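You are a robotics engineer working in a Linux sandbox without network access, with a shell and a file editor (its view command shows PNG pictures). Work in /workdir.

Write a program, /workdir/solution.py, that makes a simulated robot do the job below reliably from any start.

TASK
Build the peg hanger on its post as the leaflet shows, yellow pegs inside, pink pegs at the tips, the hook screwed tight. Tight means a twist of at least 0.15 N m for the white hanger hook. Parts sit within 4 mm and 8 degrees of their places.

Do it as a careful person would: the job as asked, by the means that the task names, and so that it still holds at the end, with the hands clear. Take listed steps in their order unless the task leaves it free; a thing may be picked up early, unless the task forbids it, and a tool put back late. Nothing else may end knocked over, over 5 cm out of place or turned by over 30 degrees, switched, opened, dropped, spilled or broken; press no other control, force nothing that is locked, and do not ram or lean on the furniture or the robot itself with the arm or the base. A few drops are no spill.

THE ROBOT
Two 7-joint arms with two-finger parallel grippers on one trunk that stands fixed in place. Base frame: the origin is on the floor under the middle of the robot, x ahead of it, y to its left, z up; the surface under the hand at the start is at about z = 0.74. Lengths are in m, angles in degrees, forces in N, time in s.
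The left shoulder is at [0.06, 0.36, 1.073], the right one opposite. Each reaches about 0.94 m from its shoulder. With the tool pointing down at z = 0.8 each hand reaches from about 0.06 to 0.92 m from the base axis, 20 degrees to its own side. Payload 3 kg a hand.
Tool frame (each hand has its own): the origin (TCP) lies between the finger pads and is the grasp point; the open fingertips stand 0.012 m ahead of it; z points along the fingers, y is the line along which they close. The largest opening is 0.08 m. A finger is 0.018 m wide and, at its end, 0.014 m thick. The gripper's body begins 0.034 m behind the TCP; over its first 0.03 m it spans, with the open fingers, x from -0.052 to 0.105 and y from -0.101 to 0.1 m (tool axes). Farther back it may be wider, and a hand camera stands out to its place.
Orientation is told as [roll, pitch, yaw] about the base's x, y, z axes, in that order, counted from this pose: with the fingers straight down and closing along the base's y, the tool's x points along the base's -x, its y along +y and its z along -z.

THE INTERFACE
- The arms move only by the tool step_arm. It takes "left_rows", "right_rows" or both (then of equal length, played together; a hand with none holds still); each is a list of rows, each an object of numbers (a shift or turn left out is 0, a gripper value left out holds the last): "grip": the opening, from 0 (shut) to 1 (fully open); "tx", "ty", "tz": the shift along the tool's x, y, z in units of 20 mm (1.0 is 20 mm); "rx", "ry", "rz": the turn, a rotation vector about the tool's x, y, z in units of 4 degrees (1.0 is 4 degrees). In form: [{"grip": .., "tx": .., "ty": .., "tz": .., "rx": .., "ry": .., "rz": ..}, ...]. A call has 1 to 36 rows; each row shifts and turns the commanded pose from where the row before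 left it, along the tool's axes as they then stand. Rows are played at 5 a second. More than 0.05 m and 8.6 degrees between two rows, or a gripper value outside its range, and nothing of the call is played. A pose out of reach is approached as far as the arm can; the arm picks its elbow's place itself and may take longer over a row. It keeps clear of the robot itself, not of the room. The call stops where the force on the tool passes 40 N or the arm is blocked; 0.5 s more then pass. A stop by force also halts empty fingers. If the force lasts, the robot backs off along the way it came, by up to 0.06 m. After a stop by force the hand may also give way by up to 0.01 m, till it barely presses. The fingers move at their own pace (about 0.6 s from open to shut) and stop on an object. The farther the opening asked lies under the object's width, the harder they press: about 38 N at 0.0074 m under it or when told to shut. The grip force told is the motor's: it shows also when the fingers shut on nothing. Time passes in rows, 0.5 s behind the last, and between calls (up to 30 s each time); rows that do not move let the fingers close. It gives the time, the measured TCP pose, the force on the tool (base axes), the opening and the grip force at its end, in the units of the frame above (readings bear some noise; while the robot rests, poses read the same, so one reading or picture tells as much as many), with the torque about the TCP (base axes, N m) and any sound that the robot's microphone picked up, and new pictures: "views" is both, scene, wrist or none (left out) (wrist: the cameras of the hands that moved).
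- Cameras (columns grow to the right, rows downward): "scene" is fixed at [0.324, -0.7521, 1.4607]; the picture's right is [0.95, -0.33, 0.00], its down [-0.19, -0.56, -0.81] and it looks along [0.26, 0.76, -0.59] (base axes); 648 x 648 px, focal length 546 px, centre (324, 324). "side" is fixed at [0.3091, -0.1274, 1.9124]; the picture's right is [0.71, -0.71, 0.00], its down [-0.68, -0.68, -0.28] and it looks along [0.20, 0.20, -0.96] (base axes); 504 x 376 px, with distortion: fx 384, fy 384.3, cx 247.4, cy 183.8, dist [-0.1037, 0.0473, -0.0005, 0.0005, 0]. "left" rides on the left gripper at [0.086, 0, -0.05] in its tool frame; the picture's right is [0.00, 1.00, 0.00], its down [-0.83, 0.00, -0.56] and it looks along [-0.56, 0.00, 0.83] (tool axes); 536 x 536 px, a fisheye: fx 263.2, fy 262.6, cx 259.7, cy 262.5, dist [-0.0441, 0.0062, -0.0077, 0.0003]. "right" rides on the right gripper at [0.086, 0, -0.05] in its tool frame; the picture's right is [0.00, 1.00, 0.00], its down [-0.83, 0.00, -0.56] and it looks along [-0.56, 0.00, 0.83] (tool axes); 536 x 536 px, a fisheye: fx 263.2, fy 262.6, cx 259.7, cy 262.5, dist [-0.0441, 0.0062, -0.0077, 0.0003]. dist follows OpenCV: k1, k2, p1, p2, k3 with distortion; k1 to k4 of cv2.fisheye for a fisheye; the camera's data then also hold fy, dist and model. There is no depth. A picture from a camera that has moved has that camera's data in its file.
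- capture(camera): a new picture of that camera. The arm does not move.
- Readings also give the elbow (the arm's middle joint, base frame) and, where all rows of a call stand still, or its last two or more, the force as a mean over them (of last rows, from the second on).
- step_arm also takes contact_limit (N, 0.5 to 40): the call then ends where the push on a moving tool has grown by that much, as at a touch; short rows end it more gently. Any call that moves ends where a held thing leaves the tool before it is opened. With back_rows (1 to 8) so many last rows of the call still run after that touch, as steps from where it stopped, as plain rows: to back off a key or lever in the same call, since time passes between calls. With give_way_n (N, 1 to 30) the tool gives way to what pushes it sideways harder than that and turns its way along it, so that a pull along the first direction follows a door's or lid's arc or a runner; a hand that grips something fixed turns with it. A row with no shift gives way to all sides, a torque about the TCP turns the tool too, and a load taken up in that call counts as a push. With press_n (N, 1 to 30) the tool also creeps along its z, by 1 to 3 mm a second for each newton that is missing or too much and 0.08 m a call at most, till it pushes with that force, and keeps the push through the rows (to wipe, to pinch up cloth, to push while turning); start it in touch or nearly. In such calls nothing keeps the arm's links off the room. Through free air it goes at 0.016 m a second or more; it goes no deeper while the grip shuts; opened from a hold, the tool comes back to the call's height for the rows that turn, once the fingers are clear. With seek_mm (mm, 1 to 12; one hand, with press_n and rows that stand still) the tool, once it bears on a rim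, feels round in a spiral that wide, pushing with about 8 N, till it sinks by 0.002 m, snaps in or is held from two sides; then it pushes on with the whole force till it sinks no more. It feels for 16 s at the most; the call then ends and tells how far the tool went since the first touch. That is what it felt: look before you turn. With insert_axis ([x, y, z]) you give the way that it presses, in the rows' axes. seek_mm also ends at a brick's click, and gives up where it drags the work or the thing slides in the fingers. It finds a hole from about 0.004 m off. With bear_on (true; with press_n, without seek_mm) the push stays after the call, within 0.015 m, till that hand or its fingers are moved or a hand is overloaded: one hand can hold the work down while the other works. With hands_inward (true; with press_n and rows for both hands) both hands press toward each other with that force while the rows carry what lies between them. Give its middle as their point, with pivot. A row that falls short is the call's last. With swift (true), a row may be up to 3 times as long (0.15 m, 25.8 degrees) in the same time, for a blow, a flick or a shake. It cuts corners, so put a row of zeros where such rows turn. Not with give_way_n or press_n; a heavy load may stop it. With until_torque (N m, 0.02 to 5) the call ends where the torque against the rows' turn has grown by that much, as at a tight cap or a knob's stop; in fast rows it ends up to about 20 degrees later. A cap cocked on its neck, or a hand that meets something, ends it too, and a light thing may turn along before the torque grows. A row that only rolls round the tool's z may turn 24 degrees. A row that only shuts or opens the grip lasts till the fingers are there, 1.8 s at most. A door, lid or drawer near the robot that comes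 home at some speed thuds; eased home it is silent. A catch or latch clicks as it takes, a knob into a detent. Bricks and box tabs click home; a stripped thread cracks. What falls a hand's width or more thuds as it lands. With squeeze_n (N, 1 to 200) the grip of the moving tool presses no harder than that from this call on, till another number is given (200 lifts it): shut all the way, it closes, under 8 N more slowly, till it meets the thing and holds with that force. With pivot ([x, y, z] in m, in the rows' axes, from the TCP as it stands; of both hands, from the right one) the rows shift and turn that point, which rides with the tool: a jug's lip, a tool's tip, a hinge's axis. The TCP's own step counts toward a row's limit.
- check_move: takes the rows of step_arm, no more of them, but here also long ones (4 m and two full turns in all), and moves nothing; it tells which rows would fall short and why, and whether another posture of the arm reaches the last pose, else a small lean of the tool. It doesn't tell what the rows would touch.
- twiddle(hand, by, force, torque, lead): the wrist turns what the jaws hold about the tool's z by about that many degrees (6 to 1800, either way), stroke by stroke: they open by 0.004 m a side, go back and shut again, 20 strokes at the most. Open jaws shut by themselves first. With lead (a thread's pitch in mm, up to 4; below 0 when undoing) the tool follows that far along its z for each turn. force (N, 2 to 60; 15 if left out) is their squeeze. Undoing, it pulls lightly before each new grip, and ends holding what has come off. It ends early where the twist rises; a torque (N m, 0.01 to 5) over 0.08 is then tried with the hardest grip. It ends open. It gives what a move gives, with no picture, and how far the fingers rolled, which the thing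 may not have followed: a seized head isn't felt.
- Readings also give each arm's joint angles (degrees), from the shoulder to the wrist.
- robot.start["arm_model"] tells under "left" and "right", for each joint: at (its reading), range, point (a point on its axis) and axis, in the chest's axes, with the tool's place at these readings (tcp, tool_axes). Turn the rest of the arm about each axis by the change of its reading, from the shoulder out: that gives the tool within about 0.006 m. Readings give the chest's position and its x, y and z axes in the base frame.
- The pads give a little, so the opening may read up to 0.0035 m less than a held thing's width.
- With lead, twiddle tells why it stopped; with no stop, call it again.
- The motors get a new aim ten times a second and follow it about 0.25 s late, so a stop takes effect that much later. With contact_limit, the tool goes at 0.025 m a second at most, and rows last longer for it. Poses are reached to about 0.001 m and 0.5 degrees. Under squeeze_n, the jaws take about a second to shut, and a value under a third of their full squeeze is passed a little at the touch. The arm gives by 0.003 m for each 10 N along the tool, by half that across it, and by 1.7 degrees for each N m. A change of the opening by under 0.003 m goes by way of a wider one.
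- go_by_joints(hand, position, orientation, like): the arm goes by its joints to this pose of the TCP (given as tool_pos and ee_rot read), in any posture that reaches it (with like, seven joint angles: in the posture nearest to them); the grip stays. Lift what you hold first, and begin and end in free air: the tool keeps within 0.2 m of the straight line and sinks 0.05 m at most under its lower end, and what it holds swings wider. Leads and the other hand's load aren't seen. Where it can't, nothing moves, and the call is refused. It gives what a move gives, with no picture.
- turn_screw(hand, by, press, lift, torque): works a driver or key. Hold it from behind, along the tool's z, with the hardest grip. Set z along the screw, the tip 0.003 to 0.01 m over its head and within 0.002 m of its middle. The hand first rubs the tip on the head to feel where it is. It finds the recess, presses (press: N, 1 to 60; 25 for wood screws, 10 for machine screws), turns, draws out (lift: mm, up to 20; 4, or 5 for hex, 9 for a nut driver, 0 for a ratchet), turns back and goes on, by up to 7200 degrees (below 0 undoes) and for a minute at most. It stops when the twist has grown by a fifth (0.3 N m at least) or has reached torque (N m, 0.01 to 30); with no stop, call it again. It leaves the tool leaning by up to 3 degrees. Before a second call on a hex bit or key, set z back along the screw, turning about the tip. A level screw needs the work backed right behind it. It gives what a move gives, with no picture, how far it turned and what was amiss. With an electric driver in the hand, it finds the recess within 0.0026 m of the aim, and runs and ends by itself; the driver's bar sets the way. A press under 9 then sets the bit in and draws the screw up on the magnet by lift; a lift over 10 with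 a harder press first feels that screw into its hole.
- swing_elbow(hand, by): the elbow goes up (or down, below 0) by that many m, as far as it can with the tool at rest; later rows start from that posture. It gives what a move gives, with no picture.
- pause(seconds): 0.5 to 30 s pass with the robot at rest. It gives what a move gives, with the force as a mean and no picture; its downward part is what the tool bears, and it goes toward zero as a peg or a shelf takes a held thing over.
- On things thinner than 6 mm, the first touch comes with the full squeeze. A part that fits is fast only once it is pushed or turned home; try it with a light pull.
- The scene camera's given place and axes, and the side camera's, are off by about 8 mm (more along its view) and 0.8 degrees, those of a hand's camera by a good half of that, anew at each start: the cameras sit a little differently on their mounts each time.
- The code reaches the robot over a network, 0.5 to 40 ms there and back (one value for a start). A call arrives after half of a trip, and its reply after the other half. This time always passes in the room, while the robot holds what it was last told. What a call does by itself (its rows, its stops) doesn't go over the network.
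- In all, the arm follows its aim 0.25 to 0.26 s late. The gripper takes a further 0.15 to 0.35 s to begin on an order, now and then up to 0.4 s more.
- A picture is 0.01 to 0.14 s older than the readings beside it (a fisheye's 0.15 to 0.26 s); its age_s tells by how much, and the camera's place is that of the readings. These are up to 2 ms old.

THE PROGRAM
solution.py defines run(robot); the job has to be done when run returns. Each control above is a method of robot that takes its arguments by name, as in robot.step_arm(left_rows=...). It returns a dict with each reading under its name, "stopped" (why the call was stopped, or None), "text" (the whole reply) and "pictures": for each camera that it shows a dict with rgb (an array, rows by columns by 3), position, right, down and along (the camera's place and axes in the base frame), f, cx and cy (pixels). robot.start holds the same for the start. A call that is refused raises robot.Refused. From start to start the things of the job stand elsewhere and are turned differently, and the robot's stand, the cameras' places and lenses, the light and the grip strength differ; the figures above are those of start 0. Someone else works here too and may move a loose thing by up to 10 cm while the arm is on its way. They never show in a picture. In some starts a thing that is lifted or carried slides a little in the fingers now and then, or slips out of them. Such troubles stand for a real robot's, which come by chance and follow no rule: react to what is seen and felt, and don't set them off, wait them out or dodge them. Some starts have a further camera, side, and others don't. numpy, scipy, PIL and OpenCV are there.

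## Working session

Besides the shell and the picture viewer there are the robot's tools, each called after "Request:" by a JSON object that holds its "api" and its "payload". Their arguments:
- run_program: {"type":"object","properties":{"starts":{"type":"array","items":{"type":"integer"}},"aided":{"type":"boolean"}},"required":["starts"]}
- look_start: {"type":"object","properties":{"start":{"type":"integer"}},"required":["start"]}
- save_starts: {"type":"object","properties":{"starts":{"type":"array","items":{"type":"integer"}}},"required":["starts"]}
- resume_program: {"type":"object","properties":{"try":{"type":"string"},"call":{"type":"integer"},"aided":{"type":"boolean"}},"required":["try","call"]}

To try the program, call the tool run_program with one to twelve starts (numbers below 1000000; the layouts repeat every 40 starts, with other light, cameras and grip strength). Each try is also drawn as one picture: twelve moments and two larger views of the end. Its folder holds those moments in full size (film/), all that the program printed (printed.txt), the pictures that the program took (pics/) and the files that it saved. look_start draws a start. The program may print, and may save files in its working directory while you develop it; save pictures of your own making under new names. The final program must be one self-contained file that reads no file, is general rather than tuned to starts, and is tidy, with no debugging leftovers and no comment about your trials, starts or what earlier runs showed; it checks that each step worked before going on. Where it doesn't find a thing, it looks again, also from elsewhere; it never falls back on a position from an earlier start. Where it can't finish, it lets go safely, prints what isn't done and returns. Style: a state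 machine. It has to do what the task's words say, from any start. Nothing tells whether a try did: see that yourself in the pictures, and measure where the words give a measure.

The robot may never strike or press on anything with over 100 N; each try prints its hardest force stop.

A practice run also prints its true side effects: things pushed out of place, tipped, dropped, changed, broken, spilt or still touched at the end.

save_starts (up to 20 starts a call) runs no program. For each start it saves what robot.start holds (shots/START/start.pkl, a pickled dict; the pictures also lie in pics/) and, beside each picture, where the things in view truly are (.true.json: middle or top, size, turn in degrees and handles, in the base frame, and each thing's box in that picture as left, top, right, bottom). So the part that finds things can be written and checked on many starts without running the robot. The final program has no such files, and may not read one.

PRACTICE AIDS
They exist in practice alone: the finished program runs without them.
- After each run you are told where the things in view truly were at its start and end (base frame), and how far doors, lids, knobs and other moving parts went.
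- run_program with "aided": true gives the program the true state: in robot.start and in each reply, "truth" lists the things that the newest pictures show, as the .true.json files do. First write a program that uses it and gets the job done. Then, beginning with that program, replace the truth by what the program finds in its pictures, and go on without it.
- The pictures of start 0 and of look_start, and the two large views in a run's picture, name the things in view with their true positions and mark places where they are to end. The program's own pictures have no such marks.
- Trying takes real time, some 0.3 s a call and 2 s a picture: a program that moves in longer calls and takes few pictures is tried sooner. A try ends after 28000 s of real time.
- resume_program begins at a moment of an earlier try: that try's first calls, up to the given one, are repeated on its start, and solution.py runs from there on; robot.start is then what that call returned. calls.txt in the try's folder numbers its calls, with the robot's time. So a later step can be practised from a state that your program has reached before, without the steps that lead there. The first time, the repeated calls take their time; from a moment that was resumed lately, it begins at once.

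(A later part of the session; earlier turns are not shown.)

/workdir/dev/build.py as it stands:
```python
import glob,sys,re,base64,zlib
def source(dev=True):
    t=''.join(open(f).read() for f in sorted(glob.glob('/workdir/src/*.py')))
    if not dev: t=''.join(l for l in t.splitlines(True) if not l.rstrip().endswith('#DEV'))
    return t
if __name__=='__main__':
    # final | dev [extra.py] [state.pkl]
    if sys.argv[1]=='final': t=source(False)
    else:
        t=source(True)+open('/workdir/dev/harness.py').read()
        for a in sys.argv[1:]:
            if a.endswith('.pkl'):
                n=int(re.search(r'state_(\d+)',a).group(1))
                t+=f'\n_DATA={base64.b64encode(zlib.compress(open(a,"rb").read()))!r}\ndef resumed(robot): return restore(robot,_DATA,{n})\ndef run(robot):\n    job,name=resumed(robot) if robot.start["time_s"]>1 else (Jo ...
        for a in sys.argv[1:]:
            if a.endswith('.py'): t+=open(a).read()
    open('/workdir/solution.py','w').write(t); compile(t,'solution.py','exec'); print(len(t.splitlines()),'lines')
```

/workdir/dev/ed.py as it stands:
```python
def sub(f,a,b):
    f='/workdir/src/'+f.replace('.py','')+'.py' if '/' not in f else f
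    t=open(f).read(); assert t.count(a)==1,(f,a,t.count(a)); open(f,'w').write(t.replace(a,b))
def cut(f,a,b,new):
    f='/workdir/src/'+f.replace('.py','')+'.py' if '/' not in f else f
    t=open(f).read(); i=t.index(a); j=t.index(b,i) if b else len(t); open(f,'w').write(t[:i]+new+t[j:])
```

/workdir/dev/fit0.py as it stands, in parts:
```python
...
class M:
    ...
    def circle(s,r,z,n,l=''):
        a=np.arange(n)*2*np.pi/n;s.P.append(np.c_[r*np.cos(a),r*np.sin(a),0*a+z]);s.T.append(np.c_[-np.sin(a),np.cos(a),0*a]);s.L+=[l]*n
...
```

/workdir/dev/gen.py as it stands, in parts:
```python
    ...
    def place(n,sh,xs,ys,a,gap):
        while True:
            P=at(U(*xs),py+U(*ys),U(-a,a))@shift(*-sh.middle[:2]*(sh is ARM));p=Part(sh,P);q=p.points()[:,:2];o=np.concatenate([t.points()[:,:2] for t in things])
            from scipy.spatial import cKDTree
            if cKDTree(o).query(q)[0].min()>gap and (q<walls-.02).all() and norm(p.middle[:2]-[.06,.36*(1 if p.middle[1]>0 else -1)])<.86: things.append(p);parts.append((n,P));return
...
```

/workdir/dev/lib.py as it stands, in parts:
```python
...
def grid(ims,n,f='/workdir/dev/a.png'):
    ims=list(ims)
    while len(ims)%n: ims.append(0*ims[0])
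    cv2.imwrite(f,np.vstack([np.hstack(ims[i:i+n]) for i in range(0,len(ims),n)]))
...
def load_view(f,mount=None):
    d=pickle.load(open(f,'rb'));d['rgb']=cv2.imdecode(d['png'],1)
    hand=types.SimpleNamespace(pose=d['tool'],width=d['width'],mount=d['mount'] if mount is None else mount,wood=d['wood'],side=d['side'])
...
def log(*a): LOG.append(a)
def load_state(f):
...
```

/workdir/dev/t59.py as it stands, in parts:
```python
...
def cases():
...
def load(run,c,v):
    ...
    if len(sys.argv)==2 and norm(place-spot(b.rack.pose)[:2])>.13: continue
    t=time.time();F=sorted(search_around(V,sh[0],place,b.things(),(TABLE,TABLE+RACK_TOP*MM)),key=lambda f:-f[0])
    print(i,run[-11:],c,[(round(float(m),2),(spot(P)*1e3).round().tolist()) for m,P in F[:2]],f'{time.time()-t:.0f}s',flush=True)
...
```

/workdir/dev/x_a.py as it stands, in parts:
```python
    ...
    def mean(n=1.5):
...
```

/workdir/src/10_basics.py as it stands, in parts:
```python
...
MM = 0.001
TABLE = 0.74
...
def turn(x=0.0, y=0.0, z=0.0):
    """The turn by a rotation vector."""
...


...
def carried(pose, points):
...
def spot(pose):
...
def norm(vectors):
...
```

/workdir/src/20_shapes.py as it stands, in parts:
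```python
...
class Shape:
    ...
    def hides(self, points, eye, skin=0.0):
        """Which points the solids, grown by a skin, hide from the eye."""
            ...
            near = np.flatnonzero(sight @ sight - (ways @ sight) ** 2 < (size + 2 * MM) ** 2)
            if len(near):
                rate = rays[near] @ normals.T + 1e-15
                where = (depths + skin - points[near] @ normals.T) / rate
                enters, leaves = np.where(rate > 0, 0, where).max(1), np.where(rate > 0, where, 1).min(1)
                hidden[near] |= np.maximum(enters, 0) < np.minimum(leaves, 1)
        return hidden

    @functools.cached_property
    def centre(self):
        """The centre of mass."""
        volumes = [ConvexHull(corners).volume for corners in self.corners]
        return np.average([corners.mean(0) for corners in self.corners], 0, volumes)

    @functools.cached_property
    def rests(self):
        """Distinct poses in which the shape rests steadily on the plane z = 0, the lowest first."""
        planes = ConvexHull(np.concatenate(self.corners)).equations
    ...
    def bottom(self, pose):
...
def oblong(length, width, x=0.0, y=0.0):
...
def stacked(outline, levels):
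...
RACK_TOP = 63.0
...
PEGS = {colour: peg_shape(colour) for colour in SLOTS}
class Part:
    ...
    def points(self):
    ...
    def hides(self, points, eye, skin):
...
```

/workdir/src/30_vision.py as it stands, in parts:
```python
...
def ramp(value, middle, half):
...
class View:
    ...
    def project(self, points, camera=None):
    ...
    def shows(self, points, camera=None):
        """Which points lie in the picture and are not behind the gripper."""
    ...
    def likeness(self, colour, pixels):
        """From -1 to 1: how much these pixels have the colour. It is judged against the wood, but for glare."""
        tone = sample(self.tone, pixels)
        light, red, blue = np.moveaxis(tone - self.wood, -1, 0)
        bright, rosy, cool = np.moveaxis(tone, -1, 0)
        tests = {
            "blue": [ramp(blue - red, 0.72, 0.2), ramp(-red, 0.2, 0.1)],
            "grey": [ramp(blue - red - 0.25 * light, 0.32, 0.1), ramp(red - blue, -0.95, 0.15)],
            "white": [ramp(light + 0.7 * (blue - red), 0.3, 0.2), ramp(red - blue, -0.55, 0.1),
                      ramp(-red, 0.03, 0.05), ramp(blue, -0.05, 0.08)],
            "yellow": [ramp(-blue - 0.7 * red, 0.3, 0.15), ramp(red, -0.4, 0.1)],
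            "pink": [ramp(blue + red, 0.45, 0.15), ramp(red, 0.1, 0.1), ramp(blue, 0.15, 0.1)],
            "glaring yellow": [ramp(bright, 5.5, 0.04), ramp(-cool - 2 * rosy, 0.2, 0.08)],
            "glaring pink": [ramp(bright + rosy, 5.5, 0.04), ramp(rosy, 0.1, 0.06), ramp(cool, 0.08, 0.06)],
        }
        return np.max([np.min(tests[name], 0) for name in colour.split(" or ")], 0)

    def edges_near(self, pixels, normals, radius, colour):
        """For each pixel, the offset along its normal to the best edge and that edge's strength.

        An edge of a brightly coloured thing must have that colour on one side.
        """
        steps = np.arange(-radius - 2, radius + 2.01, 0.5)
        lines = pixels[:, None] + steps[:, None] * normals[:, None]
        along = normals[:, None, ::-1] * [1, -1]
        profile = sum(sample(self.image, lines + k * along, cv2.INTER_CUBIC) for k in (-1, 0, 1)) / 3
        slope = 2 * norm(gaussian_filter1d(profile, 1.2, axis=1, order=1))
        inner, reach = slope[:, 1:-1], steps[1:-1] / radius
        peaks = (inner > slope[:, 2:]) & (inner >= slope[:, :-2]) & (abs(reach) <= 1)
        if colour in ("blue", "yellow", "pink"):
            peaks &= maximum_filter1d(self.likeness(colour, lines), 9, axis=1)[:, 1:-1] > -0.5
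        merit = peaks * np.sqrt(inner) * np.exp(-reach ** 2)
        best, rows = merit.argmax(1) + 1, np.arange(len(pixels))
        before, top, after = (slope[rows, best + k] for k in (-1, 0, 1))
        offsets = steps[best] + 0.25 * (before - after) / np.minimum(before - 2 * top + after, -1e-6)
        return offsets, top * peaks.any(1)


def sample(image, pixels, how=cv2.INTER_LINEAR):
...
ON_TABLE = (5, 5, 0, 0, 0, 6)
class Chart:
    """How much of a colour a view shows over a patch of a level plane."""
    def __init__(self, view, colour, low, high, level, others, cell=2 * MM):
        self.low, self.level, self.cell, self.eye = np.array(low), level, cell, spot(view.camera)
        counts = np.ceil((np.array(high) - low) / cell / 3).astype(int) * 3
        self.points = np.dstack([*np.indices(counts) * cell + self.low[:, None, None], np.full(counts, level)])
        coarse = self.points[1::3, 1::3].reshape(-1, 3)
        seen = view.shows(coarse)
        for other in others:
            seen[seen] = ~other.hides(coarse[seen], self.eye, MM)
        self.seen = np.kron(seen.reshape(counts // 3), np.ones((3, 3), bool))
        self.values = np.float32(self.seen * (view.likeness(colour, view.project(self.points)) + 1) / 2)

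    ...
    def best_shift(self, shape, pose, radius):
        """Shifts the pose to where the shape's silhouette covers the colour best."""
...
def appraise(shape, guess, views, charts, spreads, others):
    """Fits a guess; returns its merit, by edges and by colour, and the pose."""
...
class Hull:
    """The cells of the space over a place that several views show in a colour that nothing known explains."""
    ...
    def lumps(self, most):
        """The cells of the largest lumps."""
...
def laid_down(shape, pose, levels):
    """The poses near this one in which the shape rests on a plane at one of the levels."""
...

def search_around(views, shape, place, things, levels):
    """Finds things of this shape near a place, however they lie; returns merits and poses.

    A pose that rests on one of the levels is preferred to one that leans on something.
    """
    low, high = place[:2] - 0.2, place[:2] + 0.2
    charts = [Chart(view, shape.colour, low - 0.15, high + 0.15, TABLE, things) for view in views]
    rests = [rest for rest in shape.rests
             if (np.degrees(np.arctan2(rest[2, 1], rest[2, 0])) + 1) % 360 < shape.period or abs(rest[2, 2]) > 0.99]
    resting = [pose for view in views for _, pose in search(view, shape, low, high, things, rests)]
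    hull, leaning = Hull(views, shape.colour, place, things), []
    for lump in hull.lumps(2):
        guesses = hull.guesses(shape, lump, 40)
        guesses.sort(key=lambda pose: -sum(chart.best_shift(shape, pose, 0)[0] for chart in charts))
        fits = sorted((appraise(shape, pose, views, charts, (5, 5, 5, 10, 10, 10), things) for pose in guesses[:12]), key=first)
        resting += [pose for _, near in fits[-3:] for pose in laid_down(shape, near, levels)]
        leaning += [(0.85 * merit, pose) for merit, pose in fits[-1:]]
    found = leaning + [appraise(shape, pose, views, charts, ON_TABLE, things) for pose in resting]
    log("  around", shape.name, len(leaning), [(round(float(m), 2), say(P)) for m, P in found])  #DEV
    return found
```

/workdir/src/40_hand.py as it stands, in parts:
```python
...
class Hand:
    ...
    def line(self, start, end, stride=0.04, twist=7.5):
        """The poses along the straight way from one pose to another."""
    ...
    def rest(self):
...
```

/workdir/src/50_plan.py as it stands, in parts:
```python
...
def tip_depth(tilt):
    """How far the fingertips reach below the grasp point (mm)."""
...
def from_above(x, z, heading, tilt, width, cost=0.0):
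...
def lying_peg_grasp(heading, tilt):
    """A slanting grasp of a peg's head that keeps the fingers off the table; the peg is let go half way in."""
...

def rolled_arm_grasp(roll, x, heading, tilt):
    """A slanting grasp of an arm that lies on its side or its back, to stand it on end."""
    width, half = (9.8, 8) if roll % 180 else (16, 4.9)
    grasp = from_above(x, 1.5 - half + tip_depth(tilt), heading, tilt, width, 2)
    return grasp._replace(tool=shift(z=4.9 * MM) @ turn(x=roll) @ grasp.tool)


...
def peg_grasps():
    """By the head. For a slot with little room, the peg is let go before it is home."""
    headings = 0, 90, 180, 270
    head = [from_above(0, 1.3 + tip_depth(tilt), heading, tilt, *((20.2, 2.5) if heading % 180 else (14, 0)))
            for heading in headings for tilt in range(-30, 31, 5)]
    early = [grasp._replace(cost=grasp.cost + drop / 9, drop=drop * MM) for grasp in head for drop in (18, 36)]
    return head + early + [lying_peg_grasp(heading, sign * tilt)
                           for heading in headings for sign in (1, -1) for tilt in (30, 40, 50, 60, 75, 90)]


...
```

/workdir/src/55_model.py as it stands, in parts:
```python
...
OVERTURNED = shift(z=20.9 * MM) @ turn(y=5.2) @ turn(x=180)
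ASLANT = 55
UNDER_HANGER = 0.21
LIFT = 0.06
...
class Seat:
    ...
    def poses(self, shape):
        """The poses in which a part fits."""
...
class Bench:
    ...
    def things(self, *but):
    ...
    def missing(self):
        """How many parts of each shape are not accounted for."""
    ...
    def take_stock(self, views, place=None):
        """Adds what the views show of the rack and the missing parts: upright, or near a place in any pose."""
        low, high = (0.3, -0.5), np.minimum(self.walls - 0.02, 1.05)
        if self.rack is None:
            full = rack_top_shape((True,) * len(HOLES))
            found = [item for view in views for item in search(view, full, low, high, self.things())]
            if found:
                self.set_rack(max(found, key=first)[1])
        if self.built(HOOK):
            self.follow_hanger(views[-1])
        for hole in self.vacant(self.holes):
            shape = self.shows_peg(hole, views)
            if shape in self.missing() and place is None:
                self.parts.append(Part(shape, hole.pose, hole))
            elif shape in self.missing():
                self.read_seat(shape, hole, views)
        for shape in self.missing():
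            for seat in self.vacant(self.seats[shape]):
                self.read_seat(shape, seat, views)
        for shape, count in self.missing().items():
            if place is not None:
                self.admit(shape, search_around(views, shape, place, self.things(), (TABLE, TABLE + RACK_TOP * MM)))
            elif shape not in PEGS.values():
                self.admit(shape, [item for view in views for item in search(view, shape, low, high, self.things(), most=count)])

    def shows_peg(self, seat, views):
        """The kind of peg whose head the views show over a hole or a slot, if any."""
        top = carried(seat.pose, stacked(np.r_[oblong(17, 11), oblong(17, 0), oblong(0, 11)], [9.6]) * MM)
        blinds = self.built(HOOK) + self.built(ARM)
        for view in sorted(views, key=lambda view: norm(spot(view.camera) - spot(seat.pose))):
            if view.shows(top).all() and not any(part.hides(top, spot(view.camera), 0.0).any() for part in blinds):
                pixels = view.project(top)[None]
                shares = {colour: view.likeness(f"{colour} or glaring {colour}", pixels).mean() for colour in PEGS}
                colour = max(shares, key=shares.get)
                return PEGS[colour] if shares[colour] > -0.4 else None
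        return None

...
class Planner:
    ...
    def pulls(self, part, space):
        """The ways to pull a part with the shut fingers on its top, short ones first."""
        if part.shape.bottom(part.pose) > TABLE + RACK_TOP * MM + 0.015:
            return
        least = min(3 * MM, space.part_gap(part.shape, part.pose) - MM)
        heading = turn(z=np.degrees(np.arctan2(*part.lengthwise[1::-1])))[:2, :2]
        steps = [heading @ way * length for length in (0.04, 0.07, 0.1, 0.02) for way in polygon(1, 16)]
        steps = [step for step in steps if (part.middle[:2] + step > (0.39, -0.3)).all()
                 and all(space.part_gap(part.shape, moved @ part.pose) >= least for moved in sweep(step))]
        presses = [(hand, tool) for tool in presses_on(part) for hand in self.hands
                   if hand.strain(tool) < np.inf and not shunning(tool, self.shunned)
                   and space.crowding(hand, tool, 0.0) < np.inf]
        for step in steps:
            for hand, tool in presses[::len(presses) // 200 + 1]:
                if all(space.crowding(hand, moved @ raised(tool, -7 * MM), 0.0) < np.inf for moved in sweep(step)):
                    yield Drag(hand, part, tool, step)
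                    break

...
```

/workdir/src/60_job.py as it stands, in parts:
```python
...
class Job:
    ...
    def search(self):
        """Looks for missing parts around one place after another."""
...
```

View /workdir/dev/a.png

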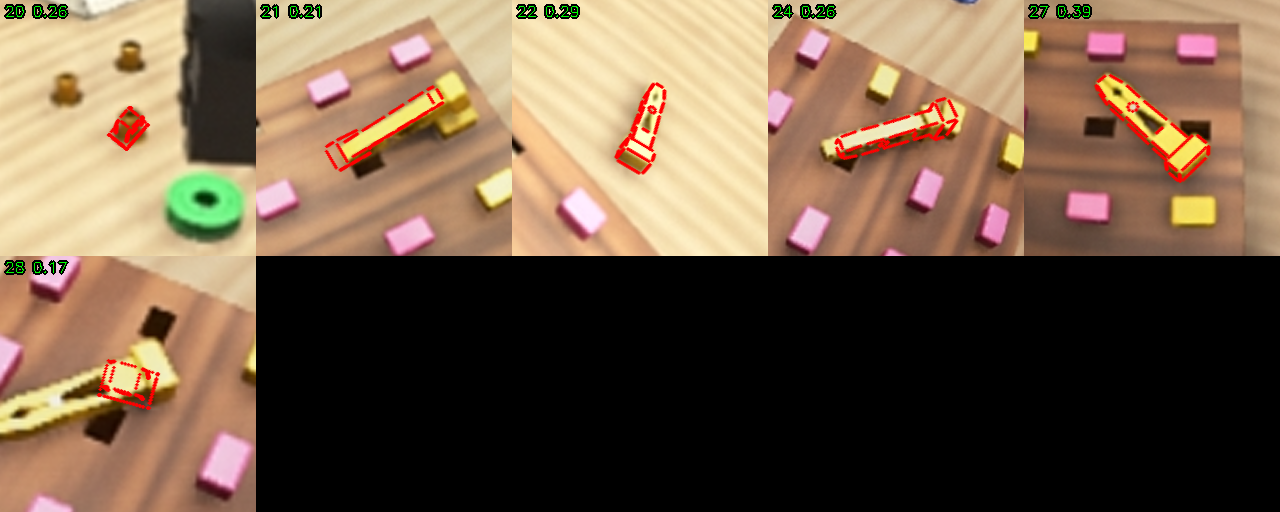

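```bash
cd /workdir/dev && cat > /tmp/e4.py <<'EOF'
from ed import *
cut('30_vision','''        tests = {
            "blue"''','    def edges_near','''        tests = [
            ("blue", [ramp(blue - red, 0.72, 0.2), ramp(-red, 0.2, 0.1)]),
            ("grey", [ramp(blue - red - 0.25 * light, 0.32, 0.1), ramp(red - blue, -0.95, 0.15)]),
            ("white", [ramp(light + 0.7 * (blue - red), 0.3, 0.2), ramp(red - blue, -0.55, 0.1),
                       ramp(-red, 0.03, 0.05), ramp(blue, -0.05, 0.08)]),
            ("yellow", [ramp(-blue - 0.7 * red, 0.3, 0.15), ramp(red, -0.4, 0.1)]),
            ("yellow", [ramp(bright, 5.5, 0.04), ramp(-cool - 2 * rosy, 0.2, 0.08)]),
            ("pink", [ramp(blue + red, 0.45, 0.15), ramp(red, 0.1, 0.1), ramp(blue, 0.15, 0.1)]),
            ("pink", [ramp(bright + rosy, 5.5, 0.04), ramp(rosy, 0.1, 0.06), ramp(cool, 0.08, 0.06)]),
        ]
        return np.max([np.min(ramps, 0) for name, ramps in tests if name in colour], 0)

''')
sub('30_vision','''how much these pixels have the colour. It is judged against the wood, but for glare."""''','''how much these pixels have the colour, judged against the wood or, in glare, by itself."""''')
sub('55_model','view.likeness(f"{colour} or glaring {colour}", pixels)','view.likeness(colour, pixels)')
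EOF
PYTHONPATH=/workdir/dev python /tmp/e4.py; export OMP_NUM_THREADS=1 OPENBLAS_NUM_THREADS=1; timeout 570 python t59.py a; cat > t60.py <<'EOF'
from t59 import *
C=cases();ims=[]
for i in (21,24,27,28,22):
    j,V=load(*C[i]);
    for v in V:
        c=v.project(np.array([[*j.places[0],.8]]))[0] if i!=22 else v.project(np.array([[.729,-.127,.75]]))[0]
        U=np.dstack(np.meshgrid(np.linspace(70,-70,128)+c[0],np.linspace(70,-70,128)+c[1]))
        L=v.likeness('yellow',U);ims.append(np.vstack([sample(v.image,U)[...,::-1],np.dstack([(L+1)*127]*3)]).astype(np.uint8))
grid([cv2.resize(i,None,fx=1.25,fy=1.25) for i in ims],8,'/workdir/dev/b.png')
EOF
python t60.py
```

```text
20 029_start81 602 [(0.26, [752.0, -352.0, 750.0]), (0.2, [568.0, -143.0, 795.0])] 6s
21 029_start81 652 [(0.27, [575.0, -144.0, 813.0]), (0.24, [577.0, -135.0, 820.0])] 4s
22 029_start81 748 [(0.55, [729.0, -127.0, 747.0]), (0.55, [729.0, -127.0, 747.0])] 5s
24 029_start86 452 [(0.37, [494.0, -216.0, 813.0]), (0.37, [494.0, -216.0, 813.0])] 3s
27 029_start86 676 [(0.39, [510.0, -223.0, 810.0]), (0.36, [510.0, -223.0, 808.0])] 3s
28 029_start86 698 [(0.18, [518.0, -203.0, 796.0]), (0.15, [672.0, -380.0, 823.0])] 4s
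```

View /workdir/dev/b.png

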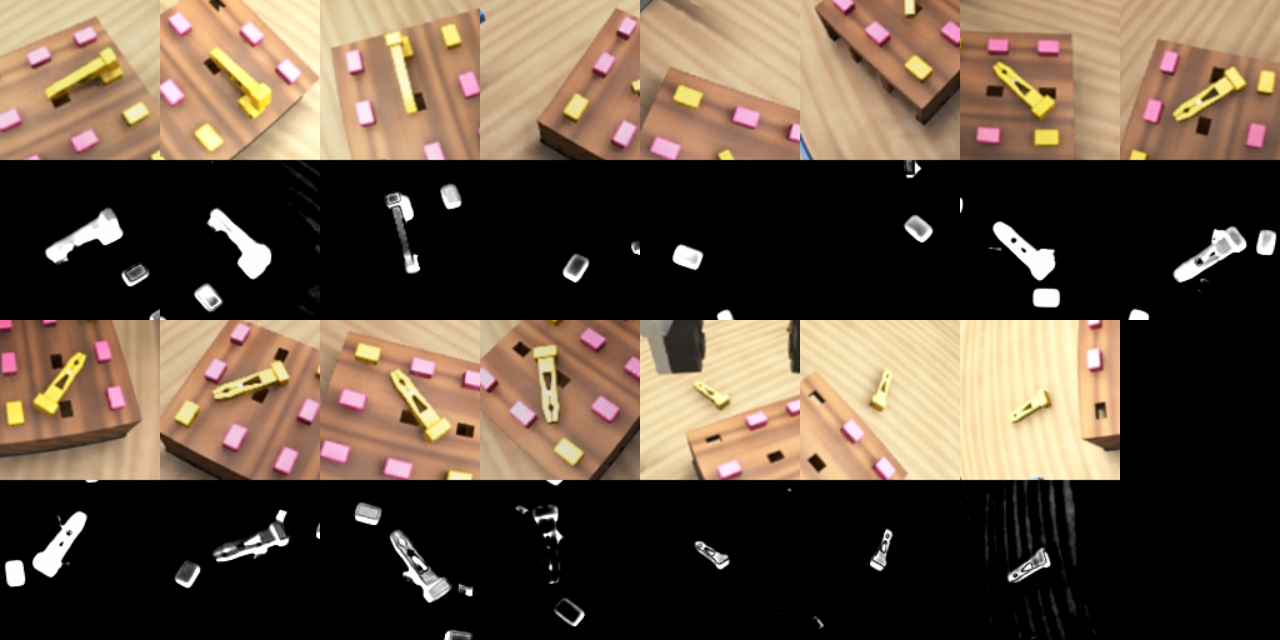

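```bash
cd /workdir/dev && cat > t61.py <<'EOF'
from lib import *
import re,os,warnings;warnings.simplefilter('ignore')
rng=np.random.default_rng(0);D={k:[] for k in('yellow','pink','rack','table','hole')}
for run in sorted(glob.glob('/workdir/runs/02[1-9]*')):
    if not os.path.exists(run+'/log.txt'): continue
    L=[m for l in open(run+'/log.txt') for m in [re.match(r'\[ *[\d.]+ c(\d+) v(\d+)\] STATE (grasp|search)',l)] if m]
    L=L[len(L)//3:]
    for m in [L[i] for i in rng.permutation(len(L))[:14]]:
        try: j=load_state(f'{run}/state_{int(m.group(1)):04d}_{m.group(3)}.pkl');v=load_view(f'{run}/view_{int(m.group(2)):03d}.pkl')
        except Exception: continue
        b=j.bench
        if b.rack is None or b.missing(): continue
        eye=spot(v.camera)
        def add(k,P,own=None):
            P=P[(norm(P-eye)<.4)];P=P[v.shows(P)] if len(P) else P
            for t in b.things():
                if len(P) and norm(t.middle-P.mean(0))<.45: P=P[~t.hides(P,eye,-.3*MM if t is own else 3*MM)]
            if len(P):
                T=sample(v.tone,v.project(P)[None])[0];D[k].append(np.c_[T,T-v.wood])
        for p in b.parts:
            if p.shape in PEGS.values() and p.seat is not None: add(p.shape.colour,carried(p.pose,stacked(np.r_[oblong(12,6),[[0,0]]],[9.6])*MM),p)
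        add('rack',carried(b.rack.pose,np.c_[rng.uniform(-.085,.085,60),rng.uniform(-.07,.07,60),np.full(60,.063)]),b.rack)
        add('table',np.c_[rng.uniform(.4,.8,120),rng.uniform(-.25,.45,120),np.full(120,.74)])
D={k:np.concatenate(v) for k,v in D.items() if v};pickle.dump(D,open('tones.pkl','wb'));print({k:len(v) for k,v in D.items()})
EOF
python t61.py; cat > t62.py <<'EOF'
import pickle,numpy as np,cv2
D=pickle.load(open('tones.pkl','rb'));col={'table':(0,150,0),'rack':(30,60,120),'yellow':(0,190,230),'pink':(200,80,255)};ims=[]
for name,sel in (('unsaturated',lambda T:T[:,0]+np.maximum(T[:,1],0)<5.53),('saturated',lambda T:T[:,0]+np.maximum(T[:,1],0)>=5.53)):
    im=np.full((700,600,3),255,np.uint8);uv=lambda r,b:(int(250+r*500),int(300-b*500))
    for g in np.arange(-.8,.81,.1):
        cv2.line(im,uv(g,-1),uv(g,1),(225,)*3 if abs(g)>.01 else (0,0,0));cv2.line(im,uv(-1,g),uv(1,g),(225,)*3 if abs(g)>.01 else (0,0,0))
    for k,c in col.items():
        T=D[k][sel(D[k])]
        for t in T[:6000]: cv2.circle(im,uv(t[4],t[5]),1,c,-1)
    cv2.putText(im,name,(5,20),0,.6,(0,0,0));ims.append(im)
cv2.imwrite('a.png',np.hstack(ims))
EOF
python t62.py
```

```text
{'yellow': 4295, 'pink': 7883, 'rack': 13099, 'table': 11913}
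```

View /workdir/dev/a.png

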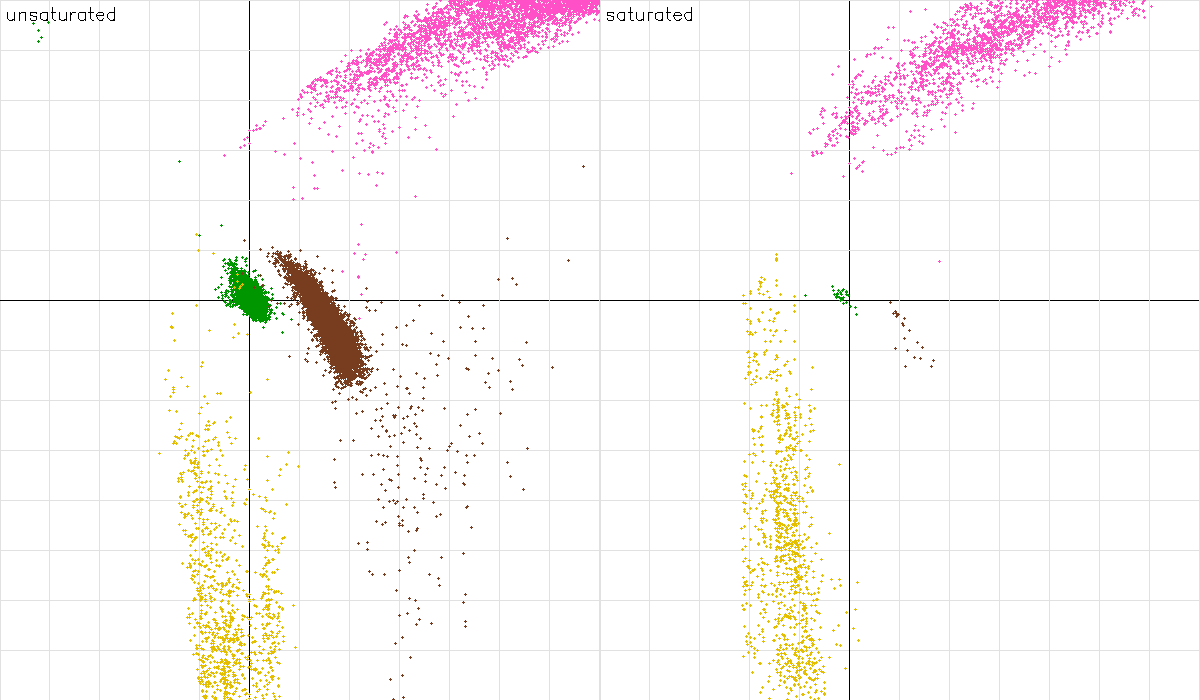

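```bash
cd /workdir/dev && cat > /tmp/e5.py <<'EOF'
from ed import *
cut('30_vision','''            ("yellow", [ramp(-blue - 0.7''','''            ("pink", [ramp(blue + red''','''            ("yellow", [ramp(-blue - 2 * red, 0.24, 0.1), ramp(-blue, -0.1, 0.06), ramp(red, -0.4, 0.1)]),
''')
EOF
PYTHONPATH=/workdir/dev python /tmp/e5.py; export OMP_NUM_THREADS=1 OPENBLAS_NUM_THREADS=1; python t60.py & timeout 570 python t59.py a $(seq 0 45) | cut -c1-100; wait
```

```text
0 /023_start2 574 [(0.64, [627.0, -127.0, 752.0]), (0.57, [629.0, -128.0, 747.0])] 3s
1 /023_start2 594 [(0.77, [597.0, -128.0, 747.0]), (0.77, [597.0, -128.0, 747.0])] 3s
2 /023_start2 617 [(0.84, [552.0, -128.0, 747.0]), (0.84, [552.0, -128.0, 747.0])] 3s
3 /023_start2 636 [(0.79, [527.0, -131.0, 747.0]), (0.79, [527.0, -131.0, 747.0])] 3s
4 /023_start2 653 [(0.82, [505.0, -132.0, 747.0]), (0.82, [505.0, -132.0, 747.0])] 4s
5 025_start40 362 [(0.61, [722.0, 67.0, 798.0]), (0.6, [722.0, 67.0, 798.0])] 2s
6 025_start40 382 [(0.85, [724.0, 22.0, 747.0]), (0.85, [724.0, 22.0, 747.0])] 3s
7 025_start52 435 [(0.35, [508.0, -23.0, 798.0]), (0.35, [508.0, -23.0, 798.0])] 3s
8 025_start52 555 [(0.55, [612.0, -6.0, 798.0]), (0.54, [612.0, -6.0, 798.0])] 5s
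9 025_start52 602 [(0.31, [660.0, 17.0, 856.0]), (0.06, [705.0, 71.0, 750.0])] 3s
10 025_start52 808 [] 1s
11 025_start56 453 [(0.51, [636.0, -17.0, 798.0]), (0.5, [636.0, -17.0, 798.0])] 5s
12 025_start56 512 [(0.62, [681.0, 30.0, 798.0]), (0.62, [681.0, 30.0, 798.0])] 3s
13 025_start57 431 [(0.66, [584.0, -19.0, 798.0]), (0.66, [584.0, -19.0, 798.0])] 3s
14 025_start57 451 [(0.73, [561.0, -33.0, 750.0]), (0.73, [561.0, -33.0, 750.0])] 3s
15 025_start57 470 [(0.66, [464.0, -31.0, 750.0]), (0.65, [464.0, -31.0, 750.0])] 3s
16 025_start57 489 [(0.69, [451.0, -15.0, 750.0]), (0.69, [451.0, -15.0, 750.0])] 3s
17 025_start57 700 [(0.8, [610.0, -42.0, 747.0]), (0.8, [610.0, -42.0, 747.0])] 3s
18 026_start53 517 [(0.77, [673.0, -82.0, 798.0]), (0.77, [673.0, -82.0, 798.0])] 2s
19 029_start81 561 [(0.23, [574.0, -148.0, 825.0]), (0.21, [589.0, -109.0, 780.0])] 2s
20 029_start81 602 [(0.25, [581.0, -346.0, 804.0]), (0.2, [568.0, -143.0, 795.0])] 4s
21 029_start81 652 [(0.31, [575.0, -143.0, 821.0]), (0.23, [577.0, -144.0, 813.0])] 4s
22 029_start81 748 [(0.6, [729.0, -127.0, 747.0]), (0.6, [729.0, -127.0, 747.0])] 3s
23 029_start81 887 [] 1s
24 029_start86 452 [(0.41, [494.0, -216.0, 813.0]), (0.33, [494.0, -217.0, 813.0])] 3s
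25 029_start86 533 [(0.62, [539.0, -77.0, 750.0]), (0.62, [539.0, -77.0, 750.0])] 3s
26 029_start86 658 [(0.71, [445.0, -33.0, 750.0]), (0.71, [445.0, -33.0, 750.0])] 4s
27 029_start86 676 [(0.39, [510.0, -223.0, 810.0]), (0.39, [510.0, -223.0, 810.0])] 3s
28 029_start86 698 [(0.21, [515.0, -196.0, 811.0]), (0.21, [514.0, -198.0, 813.0])] 3s
29 029_start86 782 [(0.78, [557.0, 104.0, 747.0]), (0.77, [557.0, 104.0, 747.0])] 2s
30 029_start86 829 [(0.6, [545.0, 81.0, 747.0]), (0.6, [545.0, 81.0, 747.0])] 2s
31 029_start92 447 [(0.74, [588.0, -28.0, 747.0]), (0.74, [588.0, -28.0, 747.0])] 2s
32 029_start92 511 [(0.65, [657.0, -17.0, 747.0]), (0.65, [657.0, -17.0, 747.0])] 4s
33 029_start92 527 [(0.36, [655.0, -29.0, 747.0]), (0.29, [813.0, -11.0, 798.0])] 4s
34 029_start92 562 [(0.42, [655.0, -29.0, 747.0]), (0.38, [814.0, -11.0, 798.0])] 4s
35 029_start95 521 [(0.81, [581.0, 38.0, 747.0]), (0.81, [581.0, 38.0, 747.0])] 2s
36 029_start95 540 [(0.74, [567.0, 12.0, 747.0]), (0.74, [567.0, 12.0, 747.0])] 2s
37 029_start95 657 [(0.79, [544.0, -48.0, 747.0]), (0.79, [544.0, -48.0, 747.0])] 2s
38 029_start95 904 [(0.67, [655.0, -144.0, 747.0]), (0.67, [655.0, -144.0, 747.0])] 2s
39 029_start95 923 [(0.78, [617.0, -135.0, 747.0]), (0.78, [617.0, -135.0, 747.0])] 2s
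40 029_start95 946 [(0.74, [572.0, -125.0, 747.0]), (0.74, [572.0, -125.0, 747.0])] 2s
41 029_start95 967 [(0.62, [535.0, -122.0, 747.0]), (0.62, [535.0, -122.0, 747.0])] 2s
42 029_start95 987 [(0.68, [530.0, -109.0, 747.0]), (0.68, [530.0, -109.0, 747.0])] 3s
43 029_start95 1007 [(0.65, [516.0, -60.0, 750.0]), (0.65, [516.0, -60.0, 750.0])] 3s
44 029_start95 1030 [(0.69, [508.0, -40.0, 747.0]), (0.69, [508.0, -40.0, 747.0])] 2s
45 029_start96 633 [(0.65, [729.0, 100.0, 747.0]), (0.64, [729.0, 100.0, 747.0])] 3s
```

View /workdir/dev/a.png

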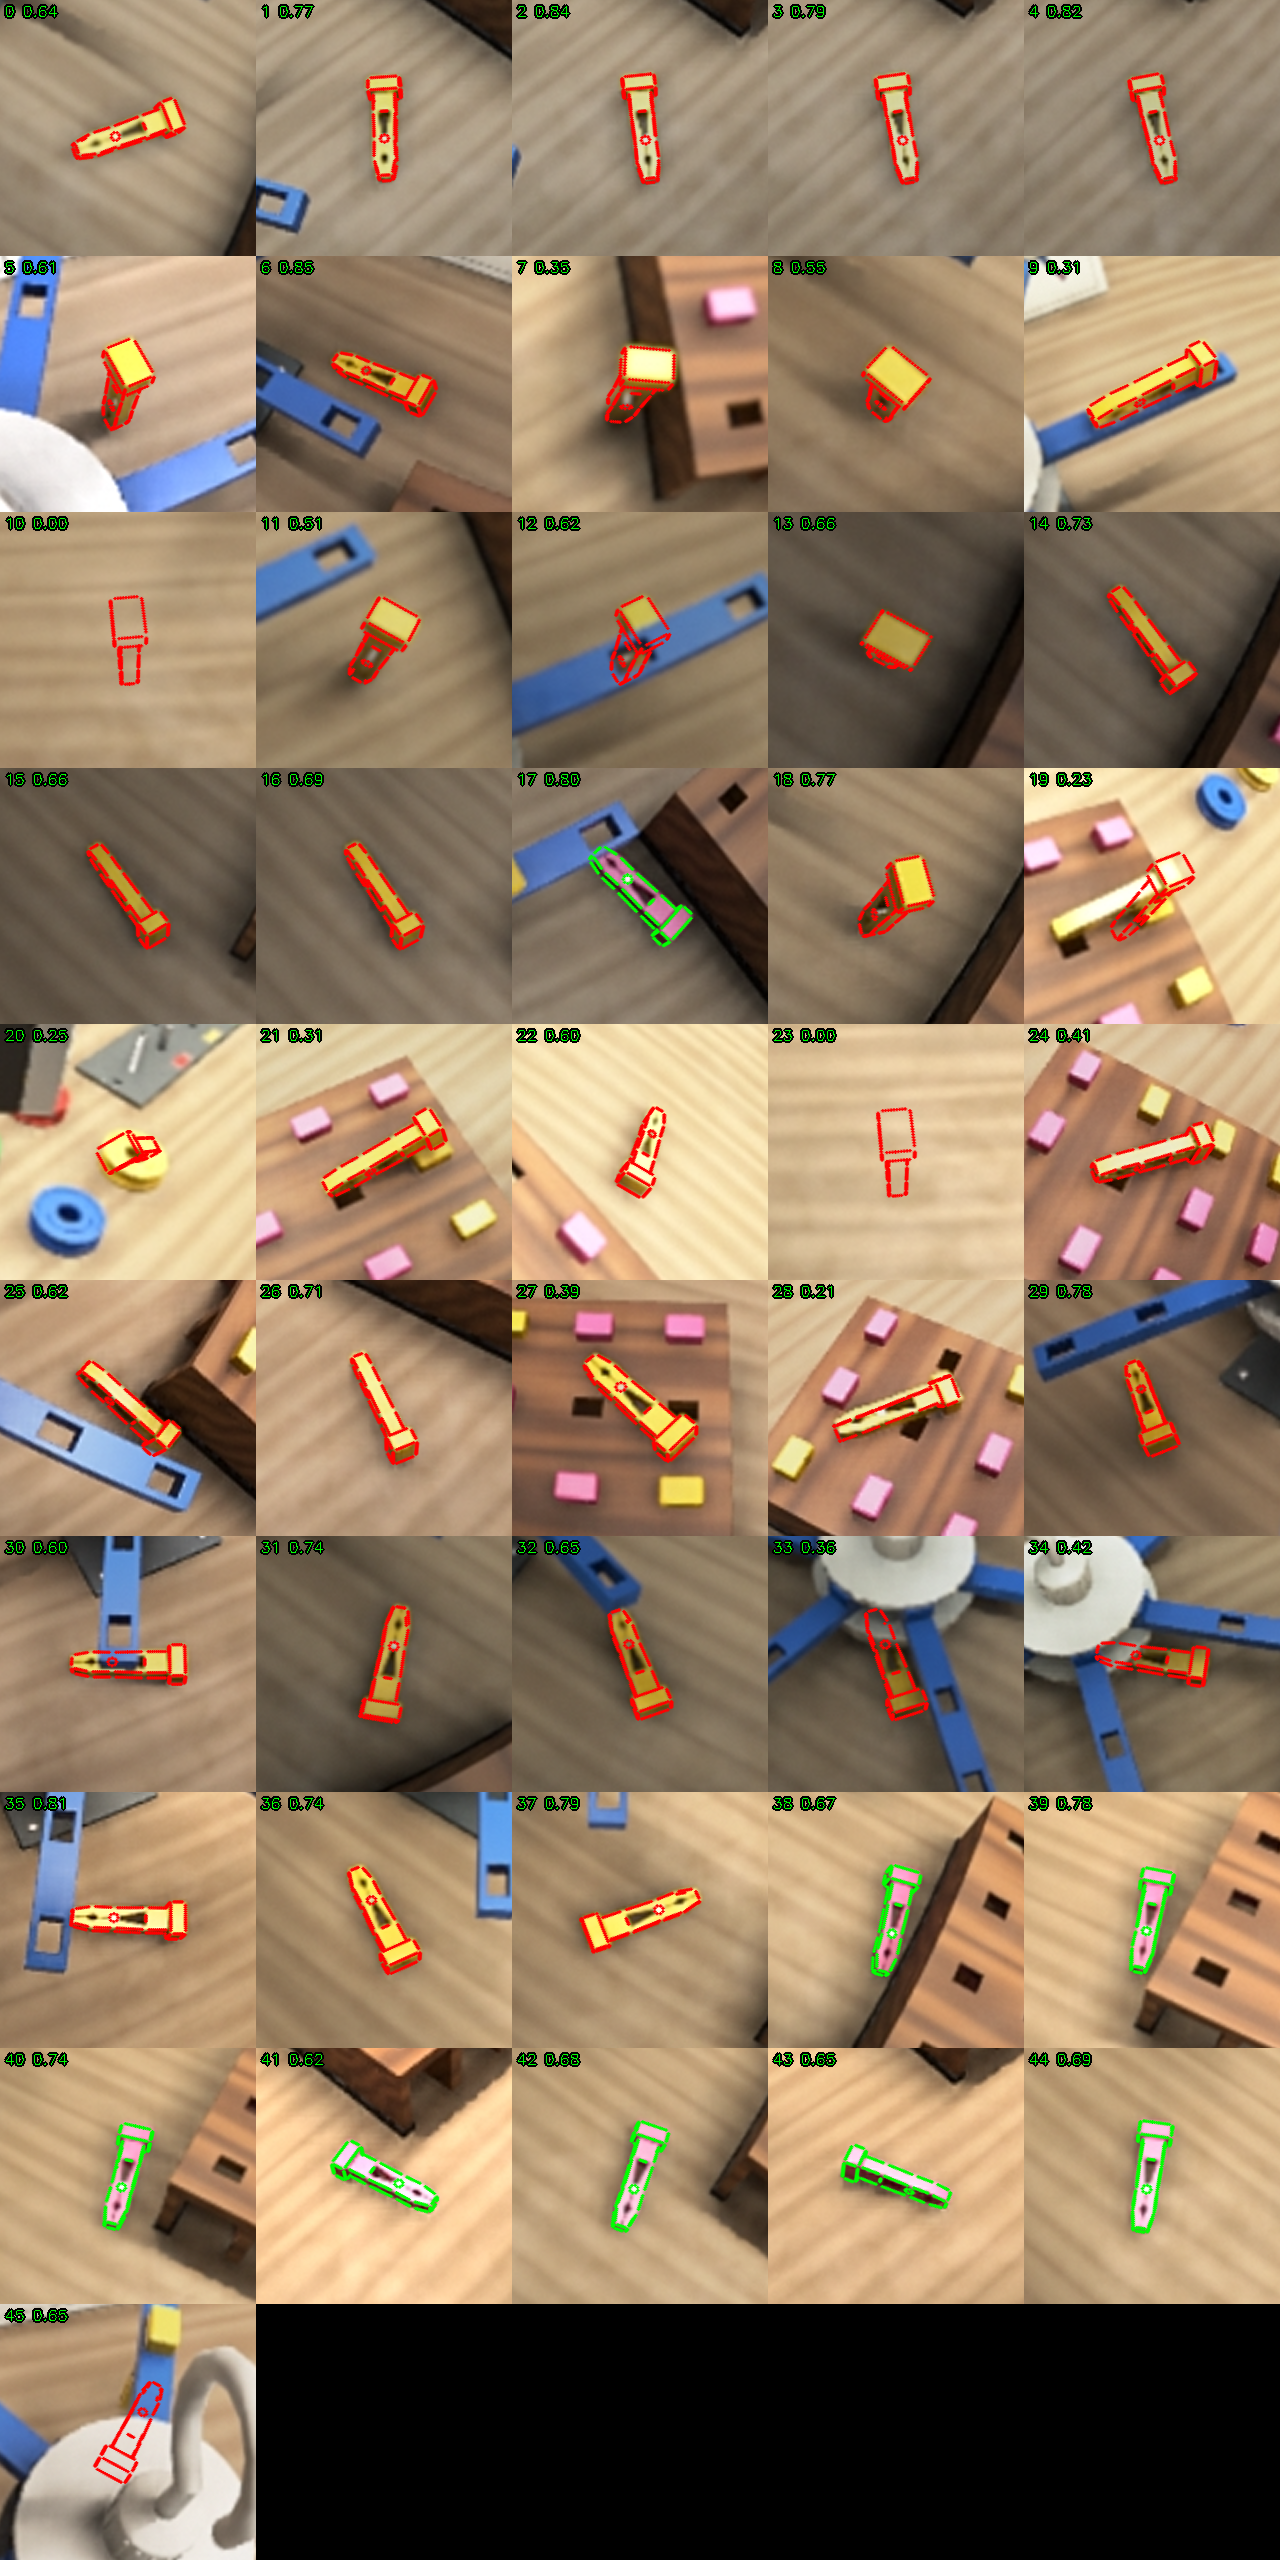

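```bash
cd /workdir/dev && cat > /tmp/e6.py <<'EOF'
from ed import *
sub('30_vision','coarse = self.points[1::3, 1::3].reshape(-1, 3)','coarse = self.points[1::3, 1::3].reshape(-1, 3) + [0, 0, 3 * MM]')
cut('30_vision','def search_around(',None,'''def search_around(views, shape, place, things, levels):
    """Finds things of this shape near a place, however they lie; returns merits and poses.

    A pose that rests on one of the levels is preferred to one that leans on something.
    """
    low, high = place[:2] - 0.2, place[:2] + 0.2
    charts = [[Chart(view, shape.colour, low - 0.15, high + 0.15, level, things) for view in views] for level in levels]

    def charts_under(pose):
        return charts[np.searchsorted(levels[1:], carried(pose, shape.middle)[2])]

    def cover(pose):
        return sum(chart.best_shift(shape, pose, 0)[0] for chart in charts_under(pose))

    def judged(pose, spreads):
        return appraise(shape, pose, views, charts_under(pose), spreads, things)

    rests = [rest for rest in shape.rests
             if (np.degrees(np.arctan2(rest[2, 1], rest[2, 0])) + 1) % 360 < shape.period or abs(rest[2, 2]) > 0.99]
    resting = [pose for view in views for level in levels[:2]
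               for _, pose in search(view, shape, low, high, things, rests, level)]
    hull, leaning = Hull(views, shape.colour, place, things), []
    for lump in hull.lumps(2):
        guesses = sorted(hull.guesses(shape, lump, 40), key=cover)[-12:]
        fits = sorted((judged(pose, (5, 5, 5, 10, 10, 10)) for pose in guesses), key=first)
        resting += [pose for _, near in fits[-3:] for pose in laid_down(shape, near, levels)]
        leaning += [(0.85 * merit, pose) for merit, pose in fits[-1:]]
    found = leaning + [judged(pose, ON_TABLE) for pose in resting]
    log("  around", shape.name, [(round(float(m), 2), (spot(P) / MM).round().tolist()) for m, P in sorted(found, key=first)[:-3:-1]])  #DEV
    return found
''')
sub('55_model','self.things(), (TABLE, TABLE + RACK_TOP * MM)))','self.things(), LEVELS))')
sub('55_model','''ASLANT = 55
''','''LEVELS = TABLE, TABLE + RACK_TOP * MM, TABLE + 105.4 * MM
ASLANT = 55
''')
sub('55_model','if part.shape.bottom(part.pose) > TABLE + RACK_TOP * MM + 0.015:','if part.shape.bottom(part.pose) > LEVELS[1] + 0.015:')
sub('50_plan','''def rolled_arm_grasp(''','''def shank_grasp(side, x, heading, tilt):
    """A grasp across the shank of a peg that lies on one of its sides, to lay it down elsewhere."""
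    width, half = (13, 4.25) if side % 180 else (8.5, 6.3)
    grasp = from_above(x, 1.5 - half + tip_depth(tilt), heading, tilt, width, 9)
    return grasp._replace(tool=turn(z=side) @ turn(y=90) @ grasp.tool)


def rolled_arm_grasp(''')
cut('50_plan','''    """By the head. For a slot''','''@functools.cache
def grasps_of''','''    """By the head or the shank. For a slot with little room, the peg is let go before it is home."""
    headings = 0, 90, 180, 270
    head = [from_above(0, 1.3 + tip_depth(tilt), heading, tilt, *((20.2, 2.5) if heading % 180 else (14, 0)))
            for heading in headings for tilt in range(-30, 31, 5)]
    early = [grasp._replace(cost=grasp.cost + drop / 9, drop=drop * MM) for grasp in head for drop in (18, 36)]
    lying = [lying_peg_grasp(heading, sign * tilt)
             for heading in headings for sign in (1, -1) for tilt in (30, 40, 50, 60, 75, 90)]
    shank = [shank_grasp(*choice) for choice in itertools.product(headings, (15, 27, 42), (0, 180), (0, 25, -25, 45, -45))]
    return head + early + lying + shank


''')
sub('/workdir/dev/t59.py','(TABLE,TABLE+RACK_TOP*MM)','LEVELS')
EOF
PYTHONPATH=/workdir/dev python /tmp/e6.py; export OMP_NUM_THREADS=1 OPENBLAS_NUM_THREADS=1; (timeout 570 python t59.py b 0 5 7 8 12 13 17 33 34 45 | cut -c1-100 > g2.txt) & timeout 570 python t59.py a 9 19 20 21 22 24 27 28 | cut -c1-100; wait; cat g2.txt
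```

```text
9 025_start52 602 [(0.62, [660.0, 17.0, 855.0]), (0.62, [660.0, 17.0, 855.0])] 6s
19 029_start81 561 [(0.29, [589.0, -109.0, 780.0]), (0.25, [574.0, -148.0, 825.0])] 6s
20 029_start81 602 [(0.43, [580.0, -144.0, 813.0]), (0.43, [580.0, -144.0, 813.0])] 9s
21 029_start81 652 [(0.53, [575.0, -143.0, 821.0]), (0.4, [577.0, -144.0, 813.0])] 9s
22 029_start81 748 [(0.6, [729.0, -127.0, 747.0]), (0.6, [729.0, -127.0, 747.0])] 6s
24 029_start86 452 [(0.67, [494.0, -216.0, 813.0]), (0.67, [494.0, -216.0, 813.0])] 4s
27 029_start86 676 [(0.75, [510.0, -223.0, 810.0]), (0.75, [510.0, -223.0, 810.0])] 7s
28 029_start86 698 [(0.73, [513.0, -197.0, 810.0]), (0.73, [513.0, -197.0, 810.0])] 6s
0 /023_start2 574 [(0.64, [627.0, -127.0, 752.0]), (0.57, [629.0, -128.0, 747.0])] 7s
5 025_start40 362 [(0.61, [722.0, 67.0, 798.0]), (0.6, [722.0, 67.0, 798.0])] 7s
7 025_start52 435 [(0.35, [508.0, -23.0, 798.0]), (0.35, [508.0, -23.0, 798.0])] 6s
8 025_start52 555 [(0.55, [612.0, -6.0, 798.0]), (0.54, [612.0, -6.0, 798.0])] 9s
12 025_start56 512 [(0.62, [681.0, 30.0, 798.0]), (0.62, [681.0, 30.0, 798.0])] 6s
13 025_start57 431 [(0.66, [584.0, -19.0, 798.0]), (0.66, [584.0, -19.0, 798.0])] 6s
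17 025_start57 700 [(0.8, [610.0, -42.0, 747.0]), (0.8, [610.0, -42.0, 747.0])] 8s
33 029_start92 527 [(0.36, [655.0, -29.0, 747.0]), (0.29, [813.0, -11.0, 798.0])] 10s
34 029_start92 562 [(0.42, [655.0, -29.0, 747.0]), (0.38, [814.0, -11.0, 798.0])] 10s
45 029_start96 633 [(0.64, [729.0, 100.0, 747.0]), (0.64, [729.0, 100.0, 747.0])] 5s
```

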